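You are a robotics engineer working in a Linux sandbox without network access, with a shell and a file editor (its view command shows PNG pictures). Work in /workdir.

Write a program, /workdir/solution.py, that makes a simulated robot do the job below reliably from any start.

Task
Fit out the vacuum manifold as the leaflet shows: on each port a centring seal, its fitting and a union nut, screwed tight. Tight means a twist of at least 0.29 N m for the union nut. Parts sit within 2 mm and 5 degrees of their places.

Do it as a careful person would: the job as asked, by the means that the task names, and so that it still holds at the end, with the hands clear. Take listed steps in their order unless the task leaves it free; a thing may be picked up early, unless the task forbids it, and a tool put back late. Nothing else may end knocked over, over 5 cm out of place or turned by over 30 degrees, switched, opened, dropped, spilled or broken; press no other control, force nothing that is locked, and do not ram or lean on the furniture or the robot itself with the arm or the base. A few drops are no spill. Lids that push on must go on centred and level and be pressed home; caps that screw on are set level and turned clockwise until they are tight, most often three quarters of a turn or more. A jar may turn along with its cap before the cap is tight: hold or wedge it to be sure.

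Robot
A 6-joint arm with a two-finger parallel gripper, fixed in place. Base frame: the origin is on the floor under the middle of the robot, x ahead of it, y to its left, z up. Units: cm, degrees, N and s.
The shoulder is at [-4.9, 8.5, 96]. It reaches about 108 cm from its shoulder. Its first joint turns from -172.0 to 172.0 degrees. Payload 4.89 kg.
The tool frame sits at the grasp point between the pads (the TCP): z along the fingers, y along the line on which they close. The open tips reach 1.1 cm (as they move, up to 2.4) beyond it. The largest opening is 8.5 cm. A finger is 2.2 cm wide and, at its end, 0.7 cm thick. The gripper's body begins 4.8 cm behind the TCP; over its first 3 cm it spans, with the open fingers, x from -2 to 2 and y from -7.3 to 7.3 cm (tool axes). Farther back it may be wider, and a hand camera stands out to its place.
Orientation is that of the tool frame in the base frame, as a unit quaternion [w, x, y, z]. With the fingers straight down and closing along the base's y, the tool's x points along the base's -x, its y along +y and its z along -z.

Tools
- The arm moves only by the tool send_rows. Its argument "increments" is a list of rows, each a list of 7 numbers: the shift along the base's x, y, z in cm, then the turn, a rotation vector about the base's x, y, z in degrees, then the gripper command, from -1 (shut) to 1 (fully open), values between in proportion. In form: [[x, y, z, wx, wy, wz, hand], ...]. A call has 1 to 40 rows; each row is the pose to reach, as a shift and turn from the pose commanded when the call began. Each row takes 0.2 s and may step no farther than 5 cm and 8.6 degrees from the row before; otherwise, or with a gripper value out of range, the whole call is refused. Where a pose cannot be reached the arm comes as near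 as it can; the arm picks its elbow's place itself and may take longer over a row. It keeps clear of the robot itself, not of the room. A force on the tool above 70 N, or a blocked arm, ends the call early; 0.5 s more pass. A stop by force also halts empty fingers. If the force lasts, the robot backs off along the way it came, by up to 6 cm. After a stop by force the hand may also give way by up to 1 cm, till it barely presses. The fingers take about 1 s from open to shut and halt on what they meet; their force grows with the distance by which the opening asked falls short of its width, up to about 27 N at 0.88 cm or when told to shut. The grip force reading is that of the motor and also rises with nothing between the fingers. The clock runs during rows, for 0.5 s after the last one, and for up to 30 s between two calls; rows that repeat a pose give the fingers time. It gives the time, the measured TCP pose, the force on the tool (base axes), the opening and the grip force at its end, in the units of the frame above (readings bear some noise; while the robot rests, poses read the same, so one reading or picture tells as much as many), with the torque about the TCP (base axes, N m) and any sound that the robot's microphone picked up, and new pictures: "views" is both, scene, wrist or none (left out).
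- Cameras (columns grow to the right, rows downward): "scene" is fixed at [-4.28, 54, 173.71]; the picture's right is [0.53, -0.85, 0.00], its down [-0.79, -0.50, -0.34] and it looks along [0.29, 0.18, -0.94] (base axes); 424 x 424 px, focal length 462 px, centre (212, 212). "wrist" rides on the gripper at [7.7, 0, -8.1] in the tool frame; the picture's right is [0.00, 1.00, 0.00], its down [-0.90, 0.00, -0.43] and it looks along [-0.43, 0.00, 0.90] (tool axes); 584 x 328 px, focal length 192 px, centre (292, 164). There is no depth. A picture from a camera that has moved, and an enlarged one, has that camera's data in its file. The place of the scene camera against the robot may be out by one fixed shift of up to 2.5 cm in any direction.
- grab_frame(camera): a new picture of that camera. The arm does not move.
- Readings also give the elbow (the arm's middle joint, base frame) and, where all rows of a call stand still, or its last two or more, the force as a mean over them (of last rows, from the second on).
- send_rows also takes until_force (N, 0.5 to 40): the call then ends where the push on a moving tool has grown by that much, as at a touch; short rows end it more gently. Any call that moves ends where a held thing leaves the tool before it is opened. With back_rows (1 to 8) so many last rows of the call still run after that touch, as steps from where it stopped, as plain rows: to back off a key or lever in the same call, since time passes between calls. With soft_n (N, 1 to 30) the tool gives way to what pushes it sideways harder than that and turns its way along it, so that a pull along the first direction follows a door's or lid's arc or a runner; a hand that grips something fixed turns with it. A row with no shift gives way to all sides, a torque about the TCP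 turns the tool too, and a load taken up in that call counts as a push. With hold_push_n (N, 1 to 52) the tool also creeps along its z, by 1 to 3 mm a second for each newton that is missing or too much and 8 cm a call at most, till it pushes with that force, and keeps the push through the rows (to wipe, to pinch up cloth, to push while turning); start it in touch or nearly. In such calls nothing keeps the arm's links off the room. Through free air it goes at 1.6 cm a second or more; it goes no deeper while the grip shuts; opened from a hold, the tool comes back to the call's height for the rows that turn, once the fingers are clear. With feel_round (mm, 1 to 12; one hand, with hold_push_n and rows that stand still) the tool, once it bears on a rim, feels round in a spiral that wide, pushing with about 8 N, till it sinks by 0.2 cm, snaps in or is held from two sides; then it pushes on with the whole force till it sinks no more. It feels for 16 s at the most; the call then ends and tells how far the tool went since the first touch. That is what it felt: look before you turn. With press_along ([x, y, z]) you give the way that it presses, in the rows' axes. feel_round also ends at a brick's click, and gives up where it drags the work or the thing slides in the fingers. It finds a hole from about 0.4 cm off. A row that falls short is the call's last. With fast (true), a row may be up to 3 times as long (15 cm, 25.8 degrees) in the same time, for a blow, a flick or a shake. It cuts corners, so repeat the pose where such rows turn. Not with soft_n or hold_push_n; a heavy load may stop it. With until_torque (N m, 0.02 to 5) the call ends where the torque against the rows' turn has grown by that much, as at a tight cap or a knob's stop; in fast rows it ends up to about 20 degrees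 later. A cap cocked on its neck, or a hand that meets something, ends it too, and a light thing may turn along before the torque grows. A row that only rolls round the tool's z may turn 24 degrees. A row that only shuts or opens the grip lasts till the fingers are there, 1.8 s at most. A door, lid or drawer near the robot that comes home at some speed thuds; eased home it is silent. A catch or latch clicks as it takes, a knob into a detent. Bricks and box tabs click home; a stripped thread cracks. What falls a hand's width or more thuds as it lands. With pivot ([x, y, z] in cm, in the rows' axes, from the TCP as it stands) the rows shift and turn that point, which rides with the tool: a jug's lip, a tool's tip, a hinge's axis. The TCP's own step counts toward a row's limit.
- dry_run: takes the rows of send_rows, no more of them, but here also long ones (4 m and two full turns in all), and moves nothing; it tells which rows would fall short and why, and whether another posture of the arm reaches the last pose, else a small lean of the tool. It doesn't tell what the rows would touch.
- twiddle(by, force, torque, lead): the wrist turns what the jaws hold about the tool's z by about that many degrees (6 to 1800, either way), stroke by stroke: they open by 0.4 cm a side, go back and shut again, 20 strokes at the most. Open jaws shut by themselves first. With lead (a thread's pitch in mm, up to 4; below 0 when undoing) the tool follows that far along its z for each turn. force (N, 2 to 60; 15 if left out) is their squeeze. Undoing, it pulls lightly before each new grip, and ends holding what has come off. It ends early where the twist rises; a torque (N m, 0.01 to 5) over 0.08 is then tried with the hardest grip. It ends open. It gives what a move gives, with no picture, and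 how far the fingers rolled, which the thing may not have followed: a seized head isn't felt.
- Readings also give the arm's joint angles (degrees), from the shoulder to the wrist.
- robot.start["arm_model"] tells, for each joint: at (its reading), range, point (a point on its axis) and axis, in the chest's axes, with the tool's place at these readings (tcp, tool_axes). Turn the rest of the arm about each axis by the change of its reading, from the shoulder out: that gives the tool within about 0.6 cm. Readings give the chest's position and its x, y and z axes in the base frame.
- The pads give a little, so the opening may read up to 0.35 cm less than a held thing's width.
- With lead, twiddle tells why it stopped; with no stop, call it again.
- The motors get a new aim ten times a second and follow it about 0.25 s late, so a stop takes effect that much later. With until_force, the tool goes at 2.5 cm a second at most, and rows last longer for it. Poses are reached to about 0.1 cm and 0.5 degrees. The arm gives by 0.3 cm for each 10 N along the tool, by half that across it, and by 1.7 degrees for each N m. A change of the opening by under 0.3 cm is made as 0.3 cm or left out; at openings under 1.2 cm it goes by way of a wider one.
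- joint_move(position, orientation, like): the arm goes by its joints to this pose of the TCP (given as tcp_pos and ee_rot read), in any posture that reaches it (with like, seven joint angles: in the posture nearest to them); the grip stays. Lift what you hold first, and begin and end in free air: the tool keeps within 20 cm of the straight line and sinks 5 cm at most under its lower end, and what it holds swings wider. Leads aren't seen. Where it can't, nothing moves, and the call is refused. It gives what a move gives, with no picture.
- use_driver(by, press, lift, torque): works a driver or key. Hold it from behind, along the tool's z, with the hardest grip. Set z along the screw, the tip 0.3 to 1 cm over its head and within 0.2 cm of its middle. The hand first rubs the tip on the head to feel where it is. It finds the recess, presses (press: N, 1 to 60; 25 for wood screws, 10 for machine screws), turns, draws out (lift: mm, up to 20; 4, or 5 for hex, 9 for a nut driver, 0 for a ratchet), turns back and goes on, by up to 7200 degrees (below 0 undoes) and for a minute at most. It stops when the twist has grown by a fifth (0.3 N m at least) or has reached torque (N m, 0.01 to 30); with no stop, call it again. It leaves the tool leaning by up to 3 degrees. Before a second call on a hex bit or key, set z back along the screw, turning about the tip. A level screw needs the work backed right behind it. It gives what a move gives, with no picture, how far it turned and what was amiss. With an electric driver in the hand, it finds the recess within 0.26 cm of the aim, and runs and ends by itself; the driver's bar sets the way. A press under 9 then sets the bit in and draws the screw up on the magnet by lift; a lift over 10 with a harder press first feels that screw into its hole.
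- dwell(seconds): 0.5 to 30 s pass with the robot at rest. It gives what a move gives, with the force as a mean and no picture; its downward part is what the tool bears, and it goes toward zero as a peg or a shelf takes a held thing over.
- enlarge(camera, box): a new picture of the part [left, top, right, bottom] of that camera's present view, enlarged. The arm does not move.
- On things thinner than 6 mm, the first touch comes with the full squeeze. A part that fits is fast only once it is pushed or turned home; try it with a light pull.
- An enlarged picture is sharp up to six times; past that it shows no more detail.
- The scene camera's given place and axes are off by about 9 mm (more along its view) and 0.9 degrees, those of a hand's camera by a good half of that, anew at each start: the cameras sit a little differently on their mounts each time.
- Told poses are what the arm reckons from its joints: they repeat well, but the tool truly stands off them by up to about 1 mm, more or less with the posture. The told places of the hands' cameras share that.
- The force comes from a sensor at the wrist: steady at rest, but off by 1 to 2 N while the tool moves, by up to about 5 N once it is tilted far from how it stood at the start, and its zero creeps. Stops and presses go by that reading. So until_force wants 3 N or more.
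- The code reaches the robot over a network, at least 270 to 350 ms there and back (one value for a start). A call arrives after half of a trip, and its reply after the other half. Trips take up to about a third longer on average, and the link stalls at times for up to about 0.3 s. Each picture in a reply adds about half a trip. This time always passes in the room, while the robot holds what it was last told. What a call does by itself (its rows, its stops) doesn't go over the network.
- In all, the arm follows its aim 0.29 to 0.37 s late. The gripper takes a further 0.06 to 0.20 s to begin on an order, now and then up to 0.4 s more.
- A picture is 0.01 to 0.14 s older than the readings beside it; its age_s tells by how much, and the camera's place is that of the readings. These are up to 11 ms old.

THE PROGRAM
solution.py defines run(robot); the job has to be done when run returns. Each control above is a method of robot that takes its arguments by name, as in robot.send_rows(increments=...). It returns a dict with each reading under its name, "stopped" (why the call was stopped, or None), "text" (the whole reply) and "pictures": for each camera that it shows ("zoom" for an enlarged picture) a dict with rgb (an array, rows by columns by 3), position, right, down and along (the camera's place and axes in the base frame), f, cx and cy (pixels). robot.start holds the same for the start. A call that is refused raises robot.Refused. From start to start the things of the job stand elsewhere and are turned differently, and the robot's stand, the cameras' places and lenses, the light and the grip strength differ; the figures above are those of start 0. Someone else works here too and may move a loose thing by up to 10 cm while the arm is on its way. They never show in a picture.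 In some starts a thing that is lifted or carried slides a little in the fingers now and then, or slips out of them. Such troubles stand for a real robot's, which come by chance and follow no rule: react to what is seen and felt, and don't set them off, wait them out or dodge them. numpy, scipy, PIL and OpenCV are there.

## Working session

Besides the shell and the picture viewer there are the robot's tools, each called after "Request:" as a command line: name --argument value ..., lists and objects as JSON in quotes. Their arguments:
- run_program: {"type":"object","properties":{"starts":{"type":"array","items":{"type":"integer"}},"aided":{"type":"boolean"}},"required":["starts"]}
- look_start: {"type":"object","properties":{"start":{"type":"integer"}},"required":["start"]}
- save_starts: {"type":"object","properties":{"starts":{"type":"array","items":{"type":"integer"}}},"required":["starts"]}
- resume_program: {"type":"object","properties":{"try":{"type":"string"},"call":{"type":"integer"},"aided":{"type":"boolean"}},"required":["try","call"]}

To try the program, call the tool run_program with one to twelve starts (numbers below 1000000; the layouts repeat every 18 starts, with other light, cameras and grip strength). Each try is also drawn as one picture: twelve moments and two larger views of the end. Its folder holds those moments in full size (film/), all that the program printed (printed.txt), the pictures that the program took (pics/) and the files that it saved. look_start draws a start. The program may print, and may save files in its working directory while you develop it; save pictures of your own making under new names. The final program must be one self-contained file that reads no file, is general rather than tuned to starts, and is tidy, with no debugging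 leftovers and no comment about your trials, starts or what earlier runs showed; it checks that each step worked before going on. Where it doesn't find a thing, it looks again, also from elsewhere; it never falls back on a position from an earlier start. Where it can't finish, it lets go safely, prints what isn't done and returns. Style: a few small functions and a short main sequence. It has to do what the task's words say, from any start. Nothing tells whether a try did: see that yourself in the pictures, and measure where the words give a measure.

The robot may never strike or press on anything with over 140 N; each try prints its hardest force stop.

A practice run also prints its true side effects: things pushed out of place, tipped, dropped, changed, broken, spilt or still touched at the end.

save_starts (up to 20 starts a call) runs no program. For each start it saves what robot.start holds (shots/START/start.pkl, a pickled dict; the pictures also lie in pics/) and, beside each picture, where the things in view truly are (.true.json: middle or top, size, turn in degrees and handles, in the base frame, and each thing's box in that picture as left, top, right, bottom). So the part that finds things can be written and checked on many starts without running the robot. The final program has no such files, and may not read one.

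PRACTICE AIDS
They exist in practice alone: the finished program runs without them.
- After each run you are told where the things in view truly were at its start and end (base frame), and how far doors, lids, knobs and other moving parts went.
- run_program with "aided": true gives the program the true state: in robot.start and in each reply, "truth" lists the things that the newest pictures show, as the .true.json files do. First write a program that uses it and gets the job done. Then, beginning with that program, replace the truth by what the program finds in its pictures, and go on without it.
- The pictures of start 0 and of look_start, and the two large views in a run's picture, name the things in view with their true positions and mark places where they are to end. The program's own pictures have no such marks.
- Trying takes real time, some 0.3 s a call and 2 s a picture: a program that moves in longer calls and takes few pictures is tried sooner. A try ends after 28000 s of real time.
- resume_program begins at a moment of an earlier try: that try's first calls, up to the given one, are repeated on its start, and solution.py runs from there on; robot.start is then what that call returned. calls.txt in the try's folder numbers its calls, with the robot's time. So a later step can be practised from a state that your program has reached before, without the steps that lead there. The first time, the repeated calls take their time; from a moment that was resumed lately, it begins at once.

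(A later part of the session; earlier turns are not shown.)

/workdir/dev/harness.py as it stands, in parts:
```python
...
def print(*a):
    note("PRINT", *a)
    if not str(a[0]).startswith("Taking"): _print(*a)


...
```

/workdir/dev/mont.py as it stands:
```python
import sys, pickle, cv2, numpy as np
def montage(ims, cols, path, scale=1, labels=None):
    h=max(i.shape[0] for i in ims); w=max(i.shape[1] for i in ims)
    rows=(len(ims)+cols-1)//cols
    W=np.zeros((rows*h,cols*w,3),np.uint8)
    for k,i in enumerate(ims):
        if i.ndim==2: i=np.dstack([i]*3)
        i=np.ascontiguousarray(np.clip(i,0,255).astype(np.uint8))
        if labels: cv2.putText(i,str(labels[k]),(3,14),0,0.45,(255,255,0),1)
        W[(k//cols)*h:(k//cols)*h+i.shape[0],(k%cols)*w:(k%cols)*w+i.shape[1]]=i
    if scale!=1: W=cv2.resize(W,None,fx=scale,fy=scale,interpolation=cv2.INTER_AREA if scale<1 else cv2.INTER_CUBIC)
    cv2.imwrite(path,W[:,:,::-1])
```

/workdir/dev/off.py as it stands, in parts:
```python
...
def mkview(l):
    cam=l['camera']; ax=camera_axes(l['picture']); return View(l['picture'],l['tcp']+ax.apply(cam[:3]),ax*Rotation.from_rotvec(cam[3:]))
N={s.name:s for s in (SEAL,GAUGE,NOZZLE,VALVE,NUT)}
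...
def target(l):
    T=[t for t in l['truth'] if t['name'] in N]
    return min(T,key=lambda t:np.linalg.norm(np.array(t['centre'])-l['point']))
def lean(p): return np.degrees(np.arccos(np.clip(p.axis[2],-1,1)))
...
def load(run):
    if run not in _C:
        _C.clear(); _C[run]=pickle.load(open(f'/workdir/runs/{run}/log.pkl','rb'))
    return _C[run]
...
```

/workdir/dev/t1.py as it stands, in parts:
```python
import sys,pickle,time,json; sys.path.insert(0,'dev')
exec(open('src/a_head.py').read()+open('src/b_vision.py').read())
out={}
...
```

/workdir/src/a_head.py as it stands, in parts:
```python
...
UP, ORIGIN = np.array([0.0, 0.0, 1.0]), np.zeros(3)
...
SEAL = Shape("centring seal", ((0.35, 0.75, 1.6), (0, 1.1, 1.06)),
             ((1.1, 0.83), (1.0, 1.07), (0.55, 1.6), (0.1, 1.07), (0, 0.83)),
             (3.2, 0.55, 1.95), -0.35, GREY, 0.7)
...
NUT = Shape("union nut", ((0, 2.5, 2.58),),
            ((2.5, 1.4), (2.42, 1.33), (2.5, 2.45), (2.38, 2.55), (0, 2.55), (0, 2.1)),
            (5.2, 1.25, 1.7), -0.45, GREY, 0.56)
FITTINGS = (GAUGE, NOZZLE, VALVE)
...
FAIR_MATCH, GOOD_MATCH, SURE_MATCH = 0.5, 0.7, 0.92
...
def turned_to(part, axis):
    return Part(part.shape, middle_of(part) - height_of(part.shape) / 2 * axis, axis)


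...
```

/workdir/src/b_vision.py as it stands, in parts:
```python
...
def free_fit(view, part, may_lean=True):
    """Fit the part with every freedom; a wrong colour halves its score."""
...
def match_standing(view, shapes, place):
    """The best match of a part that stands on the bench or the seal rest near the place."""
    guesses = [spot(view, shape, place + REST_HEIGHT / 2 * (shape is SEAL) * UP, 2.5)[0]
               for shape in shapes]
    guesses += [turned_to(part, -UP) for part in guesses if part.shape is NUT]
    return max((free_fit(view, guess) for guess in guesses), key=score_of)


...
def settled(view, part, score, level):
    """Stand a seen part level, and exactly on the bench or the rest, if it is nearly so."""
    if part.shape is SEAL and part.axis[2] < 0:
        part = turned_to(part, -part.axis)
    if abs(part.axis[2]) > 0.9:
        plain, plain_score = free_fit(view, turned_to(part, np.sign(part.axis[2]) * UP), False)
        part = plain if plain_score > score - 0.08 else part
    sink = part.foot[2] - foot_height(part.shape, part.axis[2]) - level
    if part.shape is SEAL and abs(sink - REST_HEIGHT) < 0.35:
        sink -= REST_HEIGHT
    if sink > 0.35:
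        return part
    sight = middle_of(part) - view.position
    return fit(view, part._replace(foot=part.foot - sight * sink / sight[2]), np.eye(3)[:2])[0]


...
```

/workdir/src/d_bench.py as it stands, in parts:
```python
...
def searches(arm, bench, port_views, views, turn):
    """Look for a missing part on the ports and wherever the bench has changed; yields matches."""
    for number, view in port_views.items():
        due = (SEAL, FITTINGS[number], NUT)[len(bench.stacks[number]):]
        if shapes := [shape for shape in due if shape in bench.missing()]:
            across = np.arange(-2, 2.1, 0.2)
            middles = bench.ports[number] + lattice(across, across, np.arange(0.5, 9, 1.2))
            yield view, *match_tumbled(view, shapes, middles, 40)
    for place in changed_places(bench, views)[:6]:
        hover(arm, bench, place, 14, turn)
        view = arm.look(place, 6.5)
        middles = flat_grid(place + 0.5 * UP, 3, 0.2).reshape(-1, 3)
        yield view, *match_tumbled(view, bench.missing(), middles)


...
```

```bash
cd /workdir && cat src/e_job.py; cat dev/harness.py dev/drop.py dev/build.sh dev/n.sh dev/off.py
```

```text
# ---------------------------------------------------------------- the job

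def way_to_rest(upright):
    """For a part that is upright at this tilt: the tilt to put it down with, and its lean then."""
    for lean in (0, 95, -95, 180, -180):
        tilt = np.clip(upright - lean, *TILT_LIMITS)
        if abs(upright - lean - tilt) < 10:
            break
    return tilt, lean


def as_gripped(part, heading):
    """The part as the fingers meet it: a lying one taken by its ends counts as an upright block."""
    if abs(part.axis @ facing(heading + 90)) < 0.9:
        return part
    length = height_of(part.shape)
    half = foot_height(part.shape, part.axis[2]) + length / 2 * part.axis[2]
    block = part.shape._replace(body=((0, 2 * half, length / 2),), rings=(), pinch=(length, half, 0))
    return Part(block, middle_of(part) - half * UP)


def grip_merit(bench, columns, part, stance):
    """High for a grip that leaves the hand room and gets the part upright; -inf if it won't do."""
    (heading, tilt), gripped = stance, as_gripped(part, stance[0])
    across = abs(part.axis @ facing(heading + 90))
    askew = across if gripped is part else np.sqrt(1 - across ** 2)
    width, lean = gripped.shape.pinch[0], lean_of(gripped.axis, heading)
    pinch = pinch_of(gripped.shape, tilt, lean)
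    place, stances = pinch_point(gripped) - posture([stance]).apply(pinch), stance[None]
    if (askew > 0.3 or pinch[2] > finger_reach(width) - 0.15
            or not (reachable(place, stances) and reachable(place + 12 * UP, stances))):
        return -np.inf
    room = clearance(place, stances, hand_balls(min(width + FINGER_GAP, FULL_OPENING)), columns)[0]
    lean_after = way_to_rest(tilt + lean)[1] if gripped is part else 100
    repeats = sum(apart(foot, part.foot) < 1.5 and np.linalg.norm(stance - earlier) < 30
                  for foot, earlier in bench.tried_grips)
    return (min(room, 1 + room / 2, 2, 8 * room) - 0.003 * abs(heading - bearing(part.foot))
            - 0.02 * abs(tilt) - 5 * askew - 0.03 * abs(lean_after) - 3 * repeats)


def best_grip(bench, parts, tilts):
    options = []
    for part in parts:
        columns = bench.columns(but=part)
        options += [((part, stance), grip_merit(bench, columns, part, stance))
                    for stance in lattice(bearing(part.foot) + np.arange(-170, 171, 5), tilts)]
    best, merit = max(options, key=score_of)
    if merit == -np.inf:
        raise Failure(f"the {parts[0].shape.name} is out of reach")
    return best


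def confirm(arm, bench, part):
    """Look at the part from close by; gives its exact pose."""
    view = arm.look(middle_of(part), 5.5)
    guess = spot(view, part.shape, part.foot, 1)[0] if is_upright(part) else part
    seen, score = free_fit(view, guess)
    note("confirm", part.shape.name, middle_of(seen) - middle_of(part), seen.axis, score)
    if score < FAIR_MATCH + 0.1 or seen.axis @ part.axis < 0.93:
        raise Mishap(f"the {part.shape.name} is no longer where it was")
    return settled(view, seen, score, bench.level)


def fetch(arm, bench, parts, tilts):
    """Take one of these parts."""
    part, stance = best_grip(bench, parts, tilts)
    (heading, tilt), gripped = stance, as_gripped(part, stance[0])
    pinch = pinch_of(gripped.shape, tilt, lean_of(gripped.axis, heading))
    arm.grip(gripped.shape.pinch[0] + FINGER_GAP)
    travel(arm, bench, pinch_point(gripped) + (height_of(gripped.shape) + 2) * UP, stance, pinch)
    gripped = as_gripped(confirm(arm, bench, part), heading)
    shape, point, lean = gripped.shape, pinch_point(gripped), lean_of(gripped.axis, heading)
    pinch = pinch_of(shape, tilt, lean)
    bench.tried_grips.append((part.foot, stance))
    arm.move(np.r_[point[:2], arm.place(pinch)[2]], stance, pinch)
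    if not arm.move(point, stance, pinch, step=0.5, until_force=5):
        if arm.place(pinch)[2] > point[2] + 0.5:
            raise Mishap(f"the hand met something on its way to the {shape.name}")
        arm.move(arm.place() + 0.1 * UP, stance)
    pinch = arm.rotation().inv().apply(point - arm.place()) * (1, 0, 1)
    arm.hold = Hold(shape, pinch - shape.pinch[1] * axis_in_hand(tilt + lean), tilt + lean)
    arm.grip(0)
    if not arm.holding():
        raise Mishap(f"the fingers missed the {shape.name}")
    bench.loose = [other for other in bench.loose if other is not part]
    bench.tried_grips.pop()


def has_slid(arm):
    """Look whether the held part has moved in the fingers; if so, note how it sits now."""
    (shape, grasp, tilt), tool = arm.hold, arm.rotation()
    if not arm.holding():
        raise Mishap(f"the {shape.name} slipped out of the fingers")
    expected = Part(shape, arm.place(grasp), tool.apply(axis_in_hand(tilt)))
    view = arm.look(middle_of(expected), 5)
    pad, steps = tool.apply(np.eye(3)[::2]), np.arange(-1.8, 1.9, 0.15)
    elsewhere, _ = best_pose(view, shape, middle_of(expected) + lattice(steps, steps) @ pad,
                             [tool.apply(axis_in_hand(tilt + turn)) for turn in range(-45, 46, 5)], 0.08)
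    near, far = (fit(view, guess, pad, np.cross(tool.apply((0, 1, 0)), guess.axis)[None])
                 for guess in (expected, elsewhere))
    seen, score = far if far[1] > near[1] + 0.07 else near
    note("held", shape.name, middle_of(seen) - middle_of(expected), np.degrees(np.arccos(min(1, seen.axis @ expected.axis))), near[1], far[1])
    if score > FAIR_MATCH:
        x, _, z = tool.inv().apply(seen.axis)
        turn = (np.degrees(np.arctan2(-x, -z)) - tilt + 180) % 360 - 180
        if abs(turn) < 4.5 and np.linalg.norm(middle_of(seen) - middle_of(expected)) < 0.4:
            return False
        arm.hold = Hold(shape, tool.inv().apply(seen.foot - arm.place()), tilt + turn)
    return True


def let_go(arm):
    """Open the fingers and lift them clear."""
    arm.hold = None
    arm.grip(arm.opening() + FINGER_GAP + 0.1)
    arm.move(arm.place() + 5 * UP, arm.stance())


def free_spot(bench, shape, grasp, tilt, lean):
    """A roomy place in front of the manifold, and the stance, to put a part down."""
    right, back, aside = lattice(range(-30, 31, 3), (-19, -16, -13, -10), range(-160, 161, 20)).T
    feet = bench.place(right, back, foot_height(shape, np.cos(np.radians(lean))))
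    stances = np.c_[bearing(feet) + aside, np.full_like(aside, tilt)]
    places = feet - posture(stances).apply(grasp)
    balls = np.vstack([hand_balls(shape.pinch[0] + FINGER_GAP) + (0, 0, 0, 2), (*grasp, 7)])
    top_away = np.sin(np.radians(lean)) * np.cos(np.radians(aside))
    merit = (np.minimum(clearance(places, stances, balls, bench.columns()), 0) - top_away
             - 0.002 * np.abs(aside) - 0.01 * np.abs(right)
             - 20 * ~(reachable(places, stances) & reachable(places + 14 * UP, stances)))
    return feet[merit.argmax()], stances[merit.argmax()]


def put_down(arm, bench):
    """Put the held part on the bench, upright if the hand can tilt so far."""
    bench.surveyed = False
    for _ in range(3):
        shape, grasp, upright = arm.hold
        foot, stance = free_spot(bench, shape, grasp, *way_to_rest(upright))
        note("put down", shape.name, foot, stance, upright)
        travel(arm, bench, foot + 2.5 * UP, stance, grasp)
        if not shape.rings or not has_slid(arm):
            break
    arm.move(foot - 1.5 * UP, stance, grasp, step=0.15, until_force=4)
    let_go(arm)


def set_on(arm, bench, number, heading):
    """Lower the held part onto the port till it sits."""
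    (shape, grasp, tilt), port = arm.hold, bench.ports[number]
    seat, stance = port + shape.seat * UP, (heading, tilt)
    top = max((z for _, _, z, _ in balls_of(bench.stacks[number])), default=port[2])
    above = np.r_[port[:2], top + 1.2]
    travel(arm, bench, above, stance, grasp)
    for nudge in (ORIGIN, *0.12 * facing(heading + np.array([0, 180, 90, 270]))):
        arm.move(above + nudge, stance, grasp)
        if has_slid(arm):
            raise Mishap(f"the {shape.name} slid in the fingers")
        if arm.move(seat + nudge + 1.1 * UP, stance, grasp, step=0.4, until_force=4):
            arm.move(seat + nudge - 0.5 * UP, stance, grasp, step=0.1, until_force=4)
        gap = arm.place(grasp)[2] - seat[2]
        note("gap", shape.name, arm.place(grasp) - seat, arm.state["wrist_force"])
        if has_slid(arm) or gap < -0.3:
            raise Mishap(f"the {shape.name} does not sit as it should")
        if gap < 0.28:
            return
    raise Mishap(f"the {shape.name} does not go onto its port")


def stroke_range(bench, port, tilt):
    """The first and last heading of the longest free clockwise turn of a nut on the port."""
    stances = lattice(bench.heading + np.arange(60, -181, -10), [tilt])
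    places = port + (NUT.seat - THREAD_LENGTH) * UP - posture(stances).apply(grasp_of(NUT, tilt))
    columns = bench.columns()
    room = clearance(places, stances, hand_balls(NUT.pinch[0] + FINGER_GAP),
                     columns[apart(columns[:, :3], port) > 4])
    free = (room > 0.8) & reachable(places, stances) & reachable(places + 12 * UP, stances)
    runs = [list(run) for fine, run in itertools.groupby(range(len(free)), free.__getitem__) if fine]
    longest = max(runs, key=len, default=[])
    if len(longest) < 5:
        raise Failure("there is no room to turn the nut")
    return stances[longest[0], 0], stances[longest[-1], 0]


def twist_on(arm, axis):
    """The torque that the wrist reads about the upright through the given point."""
    lever = (arm.place() - axis) / 100
    return arm.state["moment"][2] + np.cross(lever, arm.state["wrist_force"])[2]


def wrench(arm, foot, heading, tilt, grasp, idle):
    """Turn on in small steps; tells whether the nut stands up to the twist that is needed."""
    twists = []
    for now in heading - 1.5 * np.arange(16):
        arm.follow(*way_between((foot, (now, tilt)), (foot, (now - 1.5, tilt)), grasp), False)
        twists.append(twist_on(arm, foot) - idle)
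        if twists[-1] > TWIST_AIMED or sum(twist > TWIST_NEEDED for twist in twists) >= 3:
            note("twists", np.array(twists))
            return True
    note("twists", np.array(twists))
    return False


def screw_down(arm, port, first, last):
    """Turn the held nut clockwise, stroke by stroke, till it is tight."""
    (_, grasp, tilt), arm.hold = arm.hold, None
    whole, turned, stiff = 360 * THREAD_LENGTH / PITCH, 0, False

    def foot(angle):
        return port + (NUT.seat - min(angle, whole) * PITCH / 360) * UP

    while turned < whole + 500:
        if stiff and wrench(arm, foot(turned), first, tilt, grasp, idle):
            return
        quick = np.clip(whole - 25 - turned, 0, first - last)
        now, stiff = arm.stance()[0] if stiff else first, False
        for end, turn in ((first - quick, 7.5), (last, 1.0)):
            if now - end > 1 and not stiff:
                ends = [(foot(turned + first - heading), (heading, tilt)) for heading in (now, end)]
                stiff = not arm.follow(*way_between(*ends, grasp, turn=turn), False, until_torque=0.25)
                now = end
        turned += first - arm.stance()[0]
        note("stroke", turned, stiff, arm.state["moment"], arm.state["wrist_force"], arm.state["gripper_width"])
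        arm.grip(NUT.pinch[0] + FINGER_GAP)
        grasp = grasp_of(NUT, tilt)
        arm.move(foot(turned), (first, tilt), grasp)
        arm.move(foot(turned), (first, tilt), grasp)
        idle = twist_on(arm, port)
        arm.grip(0)
        if abs(arm.opening() - NUT.pinch[0]) > 0.45:
            raise Mishap("the nut is not on its port")
    raise Failure("the nut does not get tight")


def mount(arm, bench, shape, number):
    """Fetch one part, put it on its port for good, and see that it sits there."""
    port = bench.ports[number]
    tilts = (0,) if shape is SEAL else (LEAN,) if (shape, number) == (NUT, 0) else (0, LEAN)
    fetch(arm, bench, [part for part in bench.loose if part.shape is shape], tilts)
    if shape is NUT:
        first, last = stroke_range(bench, port, arm.hold.tilt)
        note("range", first, last, arm.hold.tilt)
        set_on(arm, bench, number, first)
        screw_down(arm, port, first, last)
    else:
        set_on(arm, bench, number, bench.heading)
    let_go(arm)
    part = bench.seated(shape, number)
    if not is_seated(arm.look(middle_of(part), 5), part):
        raise (Failure if shape is NUT else Mishap)(f"the {shape.name} is not properly seated")
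    bench.stacks[number].append(part)


def fit_out(arm, bench):
    """Do whatever comes next, and take stock anew after each mishap."""
    for _ in range(MOST_STEPS):
        try:
            if arm.hold:
                put_down(arm, bench)
            elif not bench.surveyed:
                survey(arm, bench)
            elif bench.strays():
                fetch(arm, bench, bench.strays(), (-55, -25, 0, LEAN, 40))
            elif bench.steps_left():
                mount(arm, bench, *bench.steps_left()[0])
            else:
                return
        except Mishap as mishap:
            print(f"Taking stock again: {mishap}.")
            bench.surveyed = False
            if not arm.holding():
                let_go(arm)
    raise Failure("too much went wrong")


def withdraw(arm, bench):
    """Put down what is still held and bring the hand clear."""
    try:
        if arm.holding():
            put_down(arm, bench)
        elif arm.hand < 0 and arm.state["grip_force"] > 10:
            let_go(arm)
        arm.move(np.r_[arm.place()[:2], BENCH_GUESS + 30], arm.stance())
    except Mishap as mishap:
        print(f"The hand stops short: {mishap}.")


def run(robot):
    arm, bench = Arm(robot), None
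    try:
        bench = study_bench(arm)
        fit_out(arm, bench)
        print("The manifold is fitted out.")
    except (Failure, Mishap, robot.Refused) as failure:
        left = [f"{shape.name} on port {number + 1}" for shape, number in bench.steps_left()] if bench else ["all"]
        print(f"Stopped, as {failure}. Not done: {', '.join(left)}.")
    withdraw(arm, bench)


# ================================================================ development harness
import pickle as _pk, traceback as _tb, inspect as _insp
np.set_printoptions(precision=2, suppress=True, linewidth=200)
LOG, TRUTH, _ARM = [], {}, []
_NAMES = {s.name: s for s in (SEAL, GAUGE, NOZZLE, VALVE, NUT)}


def note(*a):
    with open("notes.txt", "a") as f:
        _print(f"[{_ARM[0].state['t']:.0f} c{_ARM[0].robot.calls}]", *[np.round(x, 2) if isinstance(x, (float, np.floating)) else x for x in a], file=f)


_print = print
def print(*a):
    note("PRINT", *a)
    if not str(a[0]).startswith("Taking"): _print(*a)


class _Spy:
    def __init__(s, robot):
        s.r, s.start, s.Refused, s.calls, s.truth = robot, robot.start, robot.Refused, 0, robot.start.get("truth", [])
        s.trace = []; s.all = {}
    def __getattr__(s, name):
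        def call(**kw):
            r = getattr(s.r, name)(**kw); s.calls += 1
            s.truth = r.get("truth", s.truth)
            if name in ("enlarge", "grab_frame"):
                if _insp.stack(0)[4].function == "check_ports": s.all = {}
                s.all.update({(t["name"], *np.round(np.array(t["centre"]) / 3)): t for t in s.truth if t["name"] in _NAMES})
            s.trace.append((s.calls, name, r.get("t"), r.get("tcp_pos"), r.get("ee_rot"), r.get("gripper_width"), r.get("stopped"), r.get("sound"), r.get("truth")))
            if r.get("sound"): note("SOUND", r["sound"])
            if r.get("stopped") and "asked" not in r["stopped"]: note("STOP", r["stopped"])
            return r
        return call


def true_foot(t):
    return np.array([*t["centre"][:2], t["foot_top_z"][0]])


def nearest_truth(arm, shape, point):
    T = [t for t in arm.robot.truth if t["name"] == shape.name]
    return min(T, key=lambda t: np.linalg.norm(true_foot(t) - point), default=None)


_snap = Arm.snap
def _snap_logged(self, point=None, half=None):
    picture, tcp = _snap(self, point, half)
    tag = [f.function for f in _insp.stack(0)[1:4] if f.function not in ("look", "<listcomp>")][0]
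    LOG.append(dict(picture=dict(picture), tcp=tcp, tag=tag, point=point, half=half, camera=self.camera.copy(), truth=self.robot.truth,
                    state={k: v for k, v in self.state.items() if k not in ("pictures", "text", "truth")}, call=self.robot.calls, hold=self.hold and (self.hold.shape.name, self.hold.grasp, self.hold.tilt)))
    return picture, tcp
Arm.snap = _snap_logged
EXTRA = {}

_init = Arm.__init__
def _init_logged(self, robot):
    _ARM.append(self); _init(self, robot)
Arm.__init__ = _init_logged

_study = study_bench
def study_bench(arm):
    bench = _study(arm); EXTRA["ports"] = bench.ports; EXTRA["fixed"] = np.array(bench.fixed); EXTRA["walls"] = bench.walls; EXTRA["leaflet"] = np.array(bench.leaflet)
    note("ports", bench.ports[1], bench.heading, "camera", arm.camera[:3], np.degrees(arm.camera[3:]))
    return bench

_best = best_grip
def best_grip(bench, parts, tilts):
    part, stance = _best(bench, parts, tilts)
    g = as_gripped(part, stance[0]); pinch = pinch_of(g.shape, stance[1], lean_of(g.axis, stance[0]))
    room = clearance((pinch_point(g) - posture(stance).apply(pinch))[None], stance[None], hand_balls(g.shape.pinch[0] + FINGER_GAP), bench.columns(but=part))
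    note("grip" if len(tilts) < 4 else "GRIP", part.shape.name, part.foot, "" if g is part else "endwise", stance, "room", room)
    return part, stance

_feel = feel_port
def feel_port(arm, port):
    z = _feel(arm, port); note("felt", z, "seen", port[2]); return z

_add = add_match
def add_match(bench, view, p, score):
    n = len(bench.loose); _add(bench, view, p, score); added = len(bench.loose) > n
    if added: p = bench.loose[-1]
    if (added and (not is_upright(p) or score < 0.85 or p.foot[2] > 76)) or (not added and score > 0.6 and p.shape in bench.missing() and all(apart(p.foot, q.foot) > 1.5 for q in bench.loose)):
        note("match", "added" if added else "no", p.shape.name, middle_of(p), p.axis, score, "pic", view.index)

_view = Arm.view
def _view_indexed(self, picture, tcp):
    v = _view(self, picture, tcp); v.index = len(LOG) - 1; return v
Arm.view = _view_indexed

_around = look_around
def look_around(arm, bench, turn):
    n = len(LOG); _around(arm, bench, turn)
    note("survey", turn, "loose", len(bench.loose), "stacks", [len(s) for s in bench.stacks], "missing", [s.name for s in bench.missing()], "rest", len(bench.rest), "pics", len(LOG) - n)
    for t in arm.robot.all.values():
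        if t["tilt"] > 5 and t["tilt"] < 175: note("  true tilted", t["name"], t["centre"], t["tilt"])

_seated = is_seated
def is_seated(view, part):
    seen, score = free_fit(view, part); ok = _seated(view, part)
    note("seated", part.shape.name, ok, seen.foot - part.foot, np.degrees(np.arccos(min(1, seen.axis[2]))), score)
    return ok

_run = run
def run(robot):
    spy = _Spy(robot)
    try:
        _run(spy)
    except Exception:
        _tb.print_exc(); print(_tb.format_exc())
    finally:
        _pk.dump(dict(log=LOG, trace=spy.trace, extra=EXTRA), open("log.pkl", "wb"))


# ---- development only: let go of carried parts on purpose
_DROP = dict(rng=None, left=None, count=0)
DROP_P, DROP_MAX = 0.4, 4
_fetch = fetch
def fetch(arm, bench, parts, tilts):
    _fetch(arm, bench, parts, tilts)
    if _DROP["rng"] is None:
        _DROP["rng"] = np.random.default_rng(int(arm.robot.start["pictures"]["wrist"]["rgb"].sum()))
    r = _DROP["rng"]
    _DROP["left"] = int(r.integers(1, 20)) if r.random() < DROP_P and _DROP["count"] < DROP_MAX and len(tilts) < 4 else None

_send = Arm.send
def _send_drop(self, rows, **stops):
    if self.hold is None or _DROP["left"] is None:
        return _send(self, rows, **stops)
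    k = _DROP["left"]
    if k >= len(rows):
        _DROP["left"] -= len(rows)
        return _send(self, rows, **stops)
    _DROP["left"] = None; _DROP["count"] += 1
    wide = 2 * (self.opening() + 1.2) / FULL_OPENING - 1
    rows = list(rows[:k + 2]); rows += [rows[-1]] * 3
    note("INJECT drop", self.hold.shape.name, self.place(self.hold.grasp) + rows[k][:3])
    self.state = self.robot.send_rows(increments=[[*map(float, row), self.hand if i < k else wide] for i, row in enumerate(rows)])
    self.hand = wide
    raise Mishap("injected drop")
Arm.send = _send_drop
#!/bin/bash
# usage: build.sh [extra dev files]
cd /workdir; cat src/*.py "$@" > solution.py; python -c "import ast;ast.parse(open('solution.py').read())" && wc -l solution.py
#!/bin/bash
# short digest of notes: n.sh run
for d in /workdir/runs/$1*; do echo "== $(basename $d)"; grep -E "INJECT|PRINT|survey|tilted|match|put down|STOP|SOUND|False|GRIP" $d/notes.txt | grep -v "injected drop" | sed -e 's/  */ /g; s/\[ /[/g; s/ \]/]/g; s/centring //; s/union //; s/ vent//; s/ head//; s/hose //; s/Taking stock again: //; s/; the commanded pose is now the measured one//' | cut -c1-150; done
import pickle,glob,sys,time,numpy as np
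sys.path.insert(0,'/workdir/dev')
from mont import montage
exec(''.join(open(f).read() for f in sorted(glob.glob('/workdir/src/*.py'))))
np.set_printoptions(precision=2,suppress=True,linewidth=200)
def mkview(l):
    cam=l['camera']; ax=camera_axes(l['picture']); return View(l['picture'],l['tcp']+ax.apply(cam[:3]),ax*Rotation.from_rotvec(cam[3:]))
N={s.name:s for s in (SEAL,GAUGE,NOZZLE,VALVE,NUT)}
def tfoot(t): return np.array([*t['centre'][:2],t['foot_top_z'][0]])
def target(l):
    T=[t for t in l['truth'] if t['name'] in N]
    return min(T,key=lambda t:np.linalg.norm(np.array(t['centre'])-l['point']))
def lean(p): return np.degrees(np.arccos(np.clip(p.axis[2],-1,1)))
def draw(v,parts,col=(0,255,0)):
    im=np.ascontiguousarray(v.rgb.astype(np.uint8))
    for p in parts:
        pts,_=outline(p.shape,p.axis,v.position-p.foot)
        for x,y in v.project(p.foot+pts):
            if 0<=x<im.shape[1] and 0<=y<im.shape[0]: im[int(y),int(x)]=col; im[max(int(y)-1,0),int(x)]=col
    return im
_C={}
def load(run):
    if run not in _C:
        _C.clear(); _C[run]=pickle.load(open(f'/workdir/runs/{run}/log.pkl','rb'))
    return _C[run]
def pics(spec,path='/tmp/v/a.png',cols=4,scale=0.7):
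    ims=[];lab=[]
    for run,ks in spec:
        L=load(run)['log']
        for k in ks: ims.append(L[k]['picture']['rgb']); lab.append(f"{run[-7:]} {k} {L[k]['tag']}")
    montage(ims,cols,path,scale,lab)
```

View /workdir/start0/pics/000_scene.png

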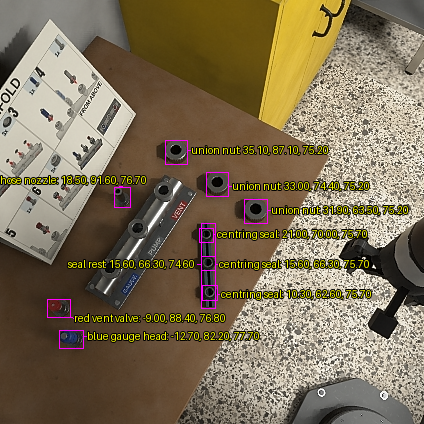

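```bash
cd /workdir && ls runs | tail -20; cat dev/b4.py; ls runs/018_start26
```

```text
012_start10
012_start11
012_start13
012_start16
012_start17
012_start2
012_start6
012_start9
013_start0
014_start0
015_start0
016_start0
017_start0
017_start16
018_start21
018_start22
018_start23
018_start25
018_start26
018_start32
exec(open('/workdir/dev/off.py').read())
def bench_of(d):
    return Bench(d['extra']['ports'])
ims=[]
for run,k,shapes,mode in(('018_start25',104,[VALVE,NOZZLE,GAUGE,SEAL,NUT],'b'),('018_start32',64,[VALVE,NOZZLE,GAUGE,SEAL,NUT],'b'),('018_start26',88,[VALVE,NOZZLE,GAUGE,SEAL,NUT],'p'),('018_start26',87,[VALVE,NOZZLE,GAUGE,SEAL,NUT],'p'),('018_start32',51,[VALVE,NOZZLE,GAUGE,SEAL,NUT],'p')):
    l=load(run)['log'][k]; v=mkview(l); across=np.arange(-2,2.1,.2)
    M=flat_grid(l['point']+0.5*UP,3,0.2).reshape(-1,3) if mode=='b' else l['point']-3*UP+lattice(across,across,np.arange(.5,9,1.2))
    R=[match_tumbled(v,[S],M,180 if mode=='b' else 40) for S in shapes]
    print(run,k,[(p.shape.name[-5:],round(float(s),2),round(lean(p))) for p,s in R])
    ims.append(draw(v,[max(R,key=score_of)[0]]))
for run,k in(('018_start23',29),('018_start25',52),('018_start26',30),('018_start23',156)):
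    l=load(run)['log'][k]; v=mkview(l); p,s=match_standing(v,(SEAL,*FITTINGS,NUT),l['point']-2*UP); q=settled(v,p,s,74.04); print(run,k,p.shape.name,round(s,2),lean(p).round(),lean(q).round(),q.foot)
montage(ims,3,'/tmp/v/a.png',0.8)
calls.txt
film
film.png
log.pkl
notes.txt
pics
printed.txt
solution.py
```

```bash
cd /workdir && cat > dev/b5.py <<'EOF'
exec(open('/workdir/dev/off.py').read())
import collections
R=collections.defaultdict(list)
for run in ['018_start%d'%s for s in (21,22,23,25,26,32)]+['017_start0','017_start16']:
    L=load(run)['log']
    for k,l in enumerate(L):
        if l['tag']!='scan_tile' or l['half']!=5.5 or not l['truth']: continue
        T=[t for t in l['truth'] if t['name'] in N]
        if not T: continue
        t=target(l)
        if np.linalg.norm(np.array(t['centre'])[:2]-l['point'][:2])>2.5: continue
        v=mkview(l); p,s=match_standing(v,(N[t['name']],),l['point']-2*UP)
        if s<0.7: continue
        if abs(p.axis[2])>0.9:
            q,qs=free_fit(v,turned_to(p,np.sign(p.axis[2])*UP),False)
            R[t['name']].append((round(t['tilt']),round(lean(p)),round(float(s),2),round(float(qs),2),run[-7:],k))
for n,r in R.items():
    print(n,len(r)); 
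    for x in sorted(r,key=lambda x:x[3]-x[2])[:5]: print('   ',x)
EOF
time python dev/b5.py
```

```text
union nut 460
    (0, 11, 1.14, 1.0, 'start21', 30)
    (0, 10, 1.14, 1.01, 'start21', 157)
    (0, 11, 1.11, 1.0, 'start21', 51)
    (0, 1, 1.14, 1.03, 'start21', 72)
    (0, 9, 1.14, 1.03, 'start21', 114)
red vent valve 125
    (0, 1, 1.08, 1.03, 'start23', 60)
    (0, 1, 1.14, 1.09, '_start0', 25)
    (0, 1, 1.08, 1.04, 'start23', 79)
    (0, 1, 1.08, 1.04, 'start23', 138)
    (0, 1, 1.09, 1.05, 'start23', 157)
centring seal 112
    (24, 18, 0.93, 0.77, 'start23', 213)
    (24, 18, 0.93, 0.78, 'start23', 269)
    (24, 18, 0.92, 0.77, 'start23', 288)
    (24, 17, 0.92, 0.77, 'start23', 367)
    (24, 18, 0.93, 0.78, 'start23', 405)
hose nozzle 99
    (0, 1, 1.1, 1.06, 'start25', 26)
    (0, 1, 1.1, 1.06, 'start25', 48)
    (0, 1, 1.05, 1.02, 'start23', 179)
    (0, 1, 1.1, 1.07, 'start25', 68)
    (0, 1, 1.06, 1.04, 'start23', 198)
blue gauge head 46
    (0, 0, 1.09, 1.05, 'start32', 27)
    (0, 1, 1.04, 1.02, 'start23', 258)
    (0, 0, 1.05, 1.03, 'start23', 486)
    (0, 0, 1.14, 1.13, 'start21', 173)
    (0, 0, 1.07, 1.06, 'start23', 67)
real	2m35.078s
user	2m33.875s
sys	0m1.251s
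```

```bash
cd /workdir && python - <<'EOF'
import re
p='src/b_vision.py'; s=open(p).read()
s=s.replace("part = plain if plain_score > score - 0.08 else part","part = plain if plain_score > min(score - 0.08, SURE_MATCH) else part")
open(p,'w').write(s)
p='src/d_bench.py'; s=open(p).read()
s=s.replace("due = (SEAL, FITTINGS[number], NUT)[len(bench.stacks[number]):]","due = ((SEAL, FITTINGS[number]), (), (NUT,))[len(bench.stacks[number])]")
open(p,'w').write(s)
EOF
dev/build.sh dev/harness.py
```

```text
1206 solution.py
```

Request:
run_program --starts '[40,41,42,43]' --aided true

```text
start 40: the program ran to its end; ended at 745 s after 320 calls; force stops 0; side effects: none; picture: runs/019_start40/film.png
truly, at the start (base frame, cm): centring seal middle [10.4, 45.2, 75.7], turned 19.0 degrees; blue gauge head middle [-1.1, 42.0, 77.7], turned 173.0 degrees; centring seal middle [16.6, 47.3, 75.7], turned 19.0 degrees; hose nozzle middle [-13.4, 65.8, 76.7], turned 32.0 degrees; centring seal middle [22.7, 49.4, 75.7], turned 19.0 degrees; red vent valve middle [-1.6, 69.5, 76.8], turned 37.0 degrees; union nut middle [28.7, 56.7, 75.2], turned -58.0 degrees; union nut middle [36.7, 82.3, 75.2], turned 96.0 degrees; union nut middle [41.9, 56.5, 75.2], turned 164.0 degrees; seal rest middle [16.6, 47.3, 74.6], turned 19.0 degrees
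truly, at the end (base frame, cm): blue gauge head middle [-2.0, 62.0, 86.9], turned 170.0 degrees; hose nozzle middle [8.0, 61.9, 85.9], turned 19.0 degrees; red vent valve middle [18.0, 62.1, 86.0], turned 39.0 degrees; union nut middle [18.0, 62.0, 82.8], turned -105.0 degrees; union nut middle [-2.0, 62.0, 82.8], turned 1.0 degrees; union nut middle [8.0, 62.0, 82.8], turned 82.0 degrees; seal rest middle [16.6, 47.3, 74.6], turned 19.0 degrees; leaflet middle [3.4, 87.9, 87.3], turned -12.0 degrees
The manifold is fitted out.

start 41: the program ran to its end; ended at 641 s after 285 calls; force stops 0; side effects: none; picture: runs/019_start41/film.png
truly, at the start (base frame, cm): centring seal middle [0.0, 56.7, 75.7], turned -2.0 degrees; blue gauge head middle [18.4, 81.7, 77.7], turned -80.0 degrees; centring seal middle [6.5, 56.5, 75.7], turned -2.0 degrees; hose nozzle middle [-12.9, 64.4, 76.7], turned -173.0 degrees; centring seal middle [13.0, 56.3, 75.7], turned -2.0 degrees; red vent valve middle [-4.6, 63.7, 76.8], turned 164.0 degrees; union nut middle [32.0, 58.9, 75.2], turned -57.0 degrees; union nut middle [42.1, 78.8, 75.2], turned -68.0 degrees; union nut middle [42.6, 65.4, 75.2], turned 146.0 degrees; seal rest middle [6.5, 56.5, 74.6], turned -2.0 degrees
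truly, at the end (base frame, cm): blue gauge head middle [3.1, 72.0, 86.9], turned -67.0 degrees; hose nozzle middle [13.0, 72.0, 85.9], turned 175.0 degrees; red vent valve middle [23.0, 72.1, 86.0], turned 158.0 degrees; union nut middle [3.0, 72.0, 82.8], turned -148.0 degrees; union nut middle [13.0, 72.0, 82.8], turned -159.0 degrees; union nut middle [23.0, 72.0, 82.8], turned 60.0 degrees; leaflet middle [9.6, 98.8, 87.3], turned -10.0 degrees; seal rest middle [6.5, 56.5, 74.6], turned -2.0 degrees
The manifold is fitted out.

start 42: the program ran to its end; ended at 870 s after 375 calls; force stops 0; side effects: none; picture: runs/019_start42/film.png
truly, at the start (base frame, cm): centring seal middle [20.2, 62.5, 75.7], turned 11.0 degrees; blue gauge head middle [-23.6, 78.4, 77.7], turned 161.0 degrees; centring seal middle [26.6, 63.7, 75.7], turned 11.0 degrees; hose nozzle middle [11.5, 52.3, 76.7], turned 160.0 degrees; centring seal middle [33.0, 65.0, 75.7], turned 11.0 degrees; red vent valve middle [15.3, 83.1, 76.8], turned 124.0 degrees; union nut middle [41.7, 62.1, 75.2], turned 48.0 degrees; union nut middle [23.4, 83.6, 75.2], turned -161.0 degrees; union nut middle [41.4, 74.8, 75.2], turned 178.0 degrees
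truly, at the end (base frame, cm): blue gauge head middle [8.0, 72.0, 86.9], turned 124.0 degrees; hose nozzle middle [18.0, 71.9, 85.9], turned 170.0 degrees; red vent valve middle [28.1, 72.0, 86.0], turned 134.0 degrees; union nut middle [28.0, 72.0, 82.8], turned -18.0 degrees; union nut middle [18.0, 72.0, 82.8], turned 91.0 degrees; union nut middle [8.0, 72.0, 82.8], turned 97.0 degrees; seal rest middle [26.6, 63.7, 74.6], turned 11.0 degrees; leaflet middle [20.7, 99.6, 87.3], turned -2.0 degrees
The manifold is fitted out.

start 43: the program ran to its end; ended at 772 s after 331 calls; force stops 0; side effects: none; picture: runs/019_start43/film.png
truly, at the start (base frame, cm): centring seal middle [39.1, 53.6, 75.7], turned -76.0 degrees; blue gauge head middle [44.9, 34.3, 77.7], turned 43.0 degrees; centring seal middle [40.6, 47.3, 75.7], turned -76.0 degrees; hose nozzle middle [60.9, 61.1, 76.7], turned -87.0 degrees; centring seal middle [42.2, 40.9, 75.7], turned -76.0 degrees; red vent valve middle [36.0, 64.0, 76.8], turned -46.0 degrees; union nut middle [76.0, 35.7, 75.2], turned 169.0 degrees; union nut middle [56.5, 22.5, 75.2], turned -131.0 degrees; union nut middle [64.1, 27.5, 75.2], turned -54.0 degrees; seal rest middle [40.6, 47.3, 74.6], turned -76.0 degrees
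truly, at the end (base frame, cm): blue gauge head middle [49.6, 59.4, 86.9], turned 50.0 degrees; hose nozzle middle [56.5, 52.4, 85.9], turned -48.0 degrees; red vent valve middle [63.7, 45.3, 86.0], turned -69.0 degrees; union nut middle [49.5, 59.4, 82.8], turned 71.0 degrees; union nut middle [56.6, 52.3, 82.8], turned 134.0 degrees; union nut middle [63.6, 45.3, 82.8], turned -151.0 degrees; leaflet middle [75.9, 68.9, 87.3], turned -48.0 degrees; seal rest middle [40.6, 47.3, 74.6], turned -76.0 degrees
The manifold is fitted out.
```

```bash
cd /workdir; dev/n.sh 019; grep -h -E "twists|gap|held" runs/019_start42/notes.txt | cut -c1-170 | head -50
```

```text
== 019_start40
[77 c48] match added nut [28.78 56.56 75.28] [0. 0. 1.] 0.77 pic 29
[77 c49] match added nut [41.95 56.4 75.28] [0. 0. 1.] 0.74 pic 30
[85 c51] survey 0 loose 9 stacks [0, 0, 0] missing [] rest 65 pics 15
[245 c132] PRINT the fingers missed the red valve.
[254 c139] seated red valve False [-0.48 -0.22 0.4] 6.7 0.2
[280 c152] match added nut [28.8 56.58 75.28] [0. 0. 1.] 0.78 pic 63
[280 c153] match added nut [41.97 56.46 75.28] [0. 0. 1.] 0.74 pic 64
[288 c155] survey 0 loose 4 stacks [2, 2, 1] missing [] rest 141 pics 13
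[361 c184] stroke 209.44 False [0.09, -0.12, 0.06] [-1.6, -1.1, 0.3] 5.12
[382 c191] stroke 419.6 False [0.09, -0.07, 0.12] [0.4, 6.6, 0.8] 5.2
[405 c198] stroke 629.3 False [0.24, -0.07, 0.09] [0.4, -0.5, 1.0] 5.16
[427 c205] stroke 839.17 False [0.08, -0.11, 0.01] [-1.9, 2.7, 1.3] 5.08
[508 c236] stroke 230.13 False [0.03, 0.01, 0.04] [-1.9, 2.7, -0.9] 5.2
[530 c243] stroke 460.09 False [0.04, 0.06, 0.02] [-0.4, -0.3, -0.2] 5.16
[553 c250] stroke 690.29 False [0.11, -0.13, 0.05] [-2.8, 1.6, 1.6] 5.12
[652 c289] stroke 239.78 False [0.07, 0.08, 0.02] [0.5, -0.8, 0.2] 5.12
[676 c296] stroke 479.56 False [-0.06, 0.3, 0.04] [1.1, 0.1, 0.1] 5.2
[700 c303] stroke 719.83 False [-0.04, 0.04, 0.04] [-0.4, -4.0, 0.3] 5.16
[742 c319] PRINT The manifold is fitted out.
== 019_start41
[77 c51] survey 0 loose 9 stacks [0, 0, 0] missing [] rest 58 pics 15
[287 c155] stroke 220.11 False [0.01, -0.11, 0.12] [-1.4, -3.7, 0.2] 5.16
[309 c162] stroke 440.32 False [-0.03, -0.15, 0.16] [-0.8, -4.1, 0.3] 5.21
[330 c169] stroke 660.24 False [-0.01, -0.35, 0.12] [-2.6, -4.4, 1.4] 5.21
[354 c177] stroke 880.64 False [0.16, -0.48, 0.08] [-6.1, -2.3, 0.6] 5.12
[422 c205] stroke 229.96 False [-0.17, 0.0, 0.06] [-3.0, 0.8, -0.3] 5.16
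[444 c212] stroke 459.93 False [-0.11, 0.03, 0.06] [0.3, 0.8, -0.2] 5.21
[466 c219] stroke 689.89 False [-0.08, 0.19, 0.0] [-1.2, 4.8, 0.2] 5.16
[551 c253] stroke 239.78 False [-0.09, 0.0, 0.05] [-0.8, 0.9, -3.2] 5.21
[573 c260] stroke 479.8 False [0.12, -0.01, 0.06] [-1.1, 6.6, 0.0] 5.16
[596 c267] stroke 719.75 False [-0.07, 0.33, 0.02] [1.0, 0.3, 0.4] 5.12
[638 c284] PRINT The manifold is fitted out.
== 019_start42
[82 c51] survey 0 loose 9 stacks [0, 0, 0] missing [] rest 74 pics 15
[192 c105] PRINT the blue gauge slid in the fingers.
[192 c105] put down blue gauge [21.02 52.97 74.03] [68.36 -18.62] -18.62
[198 c107] put down blue gauge [21.02 52.97 74.03] [68.36 -19.7] -19.7
[217 c117] seated blue gauge False [0.51 -0.27 -0.06] 4.55 0.1
[217 c117] seated seal False [1.02 -0.48 1.46] 2.92 0.55
[217 c117] seated nozzle False [0.22 -0.05 -0.4] 6.34 0.42
[217 c117] seated red valve False [-0.47 -0.29 0.44] 8.32 0.22
[253 c136] survey 0 loose 7 stacks [0, 1, 1] missing [] rest 148 pics 16
[309 c160] PRINT the blue gauge slid in the fingers.
[309 c160] put down blue gauge [21.02 52.97 74.03] [68.36 0.2] 0.2
[330 c170] seated blue gauge False [-0.25 -0.02 -0.91] 3.06 0.14
[330 c170] seated nozzle False [0.1 0.04 -1.08] 10.59 0.45
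[330 c170] seated red valve False [0.08 0.23 -0.92] 6.42 0.22
[364 c188] survey 0 loose 6 stacks [1, 1, 1] missing [] rest 149 pics 15
[501 c247] stroke 220.04 False [0.0, -0.05, 0.15] [-2.0, 4.8, -1.8] 5.12
[524 c254] stroke 439.91 False [-0.02, -0.04, 0.06] [-1.6, 0.5, -0.4] 5.15
[547 c261] stroke 660.5 False [0.12, -0.13, 0.09] [-4.0, 1.2, 0.1] 5.21
[572 c269] stroke 880.55 False [0.27, -0.29, 0.11] [-0.5, -1.5, 0.3] 5.12
[642 c297] stroke 229.93 False [0.0, -0.08, 0.05] [-0.5, -0.1, 0.4] 5.12
[664 c304] stroke 460.02 False [0.06, -0.02, 0.07] [-1.9, 2.0, 0.1] 5.15
[687 c311] stroke 690.12 False [-0.07, 0.3, -0.02] [1.0, 0.6, 0.3] 5.21
[776 c344] stroke 240.07 False [-0.01, 0.01, -0.01] [2.6, 0.4, -0.8] 5.12
[800 c351] stroke 480.14 False [-0.02, 0.02, 0.08] [-1.3, 2.3, 0.5] 5.21
[823 c358] stroke 719.89 False [-0.02, 0.36, -0.01] [1.5, 0.4, 0.3] 5.21
[867 c374] PRINT The manifold is fitted out.
== 019_start43
[83 c51] survey 0 loose 9 stacks [0, 0, 0] missing [] rest 65 pics 15
[211 c114] PRINT the nozzle is no longer where it was.
[219 c121] seated nozzle False [0.22 -0.11 -0.97] 9.64 0.41
[219 c121] seated red valve False [0.17 0.17 -0.8] 10.18 0.22
[252 c138] survey 0 loose 5 stacks [2, 1, 1] missing [] rest 136 pics 14
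[363 c182] stroke 209.98 False [-0.08, -0.16, 0.08] [0.4, 3.8, -2.7] 5.09
[385 c189] stroke 419.76 False [-0.06, -0.04, 0.1] [3.1, 1.0, -0.6] 5.16
[407 c196] stroke 629.75 False [-0.07, -0.07, 0.06] [1.7, -0.3, -0.7] 5.21
[428 c203] stroke 839.37 False [-0.15, 0.03, 0.05] [1.4, -0.5, -0.8] 5.11
[506 c232] stroke 219.73 False [-0.12, 0.06, 0.07] [0.7, 0.9, -3.1] 5.16
[528 c239] stroke 439.88 False [-0.21, 0.02, 0.07] [0.4, 1.2, -0.3] 5.11
[550 c246] stroke 659.61 False [-0.03, 0.25, 0.06] [0.4, 0.5, 0.2] 5.16
[575 c254] stroke 879.34 False [-0.22, -0.14, 0.03] [0.5, 0.8, -0.2] 5.21
[652 c285] stroke 230.37 False [-0.05, -0.05, 0.06] [2.0, 5.1, -1.0] 5.11
[676 c292] stroke 460.58 False [-0.1, 0.02, 0.03] [0.4, 0.6, 0.0] 5.11
[699 c299] stroke 690.53 False [-0.03, 0.06, 0.06] [2.6, 2.9, -0.4] 5.21
[769 c330] PRINT The manifold is fitted out.
[103 c60] held centring seal [-0.    0.04 -0.07] 1.85 0.96 0.96
[109 c62] gap centring seal [0.03 0.01 0.19] [0.1, 0.1, 1.0]
[109 c63] held centring seal [ 0.    0.02 -0.05] 1.43 0.99 0.99
[131 c75] held centring seal [-0.    0.09 -0.1 ] 1.68 0.9 0.9
[136 c77] gap centring seal [-0.07 -0.02  0.18] [0.4, -0.2, 1.0]
[136 c78] held centring seal [-0.    0.13 -0.14] 1.72 0.95 0.95
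[158 c90] held centring seal [-0.    0.07 -0.11] 1.38 0.95 0.95
[164 c92] gap centring seal [ 0.   -0.    0.16] [-0.2, 0.1, 0.6]
[164 c93] held centring seal [ 0.    0.07 -0.11] 1.15 0.99 0.99
[192 c105] held blue gauge head [-0.01  1.52 -1.77] 43.62 0.19 0.51
[198 c107] held blue gauge head [ 0.27  0.67 -1.36] 1.08 0.53 0.81
[202 c109] held blue gauge head [-0.01 -0.03  0.03] 0.49 0.77 0.77
[277 c145] held centring seal [ 0.    0.07 -0.12] 1.38 0.94 0.94
[283 c147] gap centring seal [-0.04  0.04  0.19] [0.0, -0.1, 0.6]
[283 c148] held centring seal [ 0.    0.1  -0.15] 1.38 1.0 1.0
[309 c160] held blue gauge head [-0.    0.01 -0.46] 0.2 1.05 1.05
[315 c162] held blue gauge head [-0.01 -0.02  0.02] 0.0 1.01 1.01
[388 c197] held blue gauge head [-0.   -0.02  0.01] 0.0 1.01 1.01
[394 c199] gap blue gauge head [-0.02  0.04  0.  ] [0.2, -0.1, 0.8]
[394 c200] held blue gauge head [ 0.   -0.03  0.03] 0.0 1.03 1.03
[418 c212] held hose nozzle [-0.    0.07 -0.07] 0.0 1.05 1.05
[425 c214] gap hose nozzle [-0.05 -0.03  0.  ] [0.0, -0.4, 0.9]
[425 c215] held hose nozzle [ 0.    0.1  -0.08] 0.67 1.03 1.03
[449 c227] held red vent valve [-0.    0.03 -0.08] 0.0 1.11 1.11
[455 c229] gap red vent valve [ 0.01 -0.03  0.  ] [-0.1, -0.1, 0.9]
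[455 c230] held red vent valve [ 0.   -0.   -0.03] 0.67 1.06 1.06
[482 c242] held union nut [ 0.11 -0.06  0.04] 0.2 0.73 0.73
[491 c244] gap union nut [ 0.02 -0.02  0.05] [0.6, 0.6, -0.8]
[491 c245] held union nut [ 0.01 -0.   -0.04] 0.0 0.71 0.55
[600 c280] twists [0.68]
[624 c292] held union nut [ 0.01 -0.01 -0.02] 0.2 0.99 0.99
[632 c294] gap union nut [0.03 0.   0.1 ] [-0.6, -0.8, -1.2]
[632 c295] held union nut [-0.03  0.02 -0.09] 0.67 0.79 0.79
[733 c327] twists [0.25 0.39 0.51]
[758 c339] held union nut [0. 0. 0.] 0.0 0.98 0.98
[767 c341] gap union nut [-0.01  0.01  0.05] [-0.3, -0.9, -0.6]
[767 c342] held union nut [ 0.03 -0.02 -0.04] 0.2 0.8 0.8
[863 c371] twists [0.56]
```

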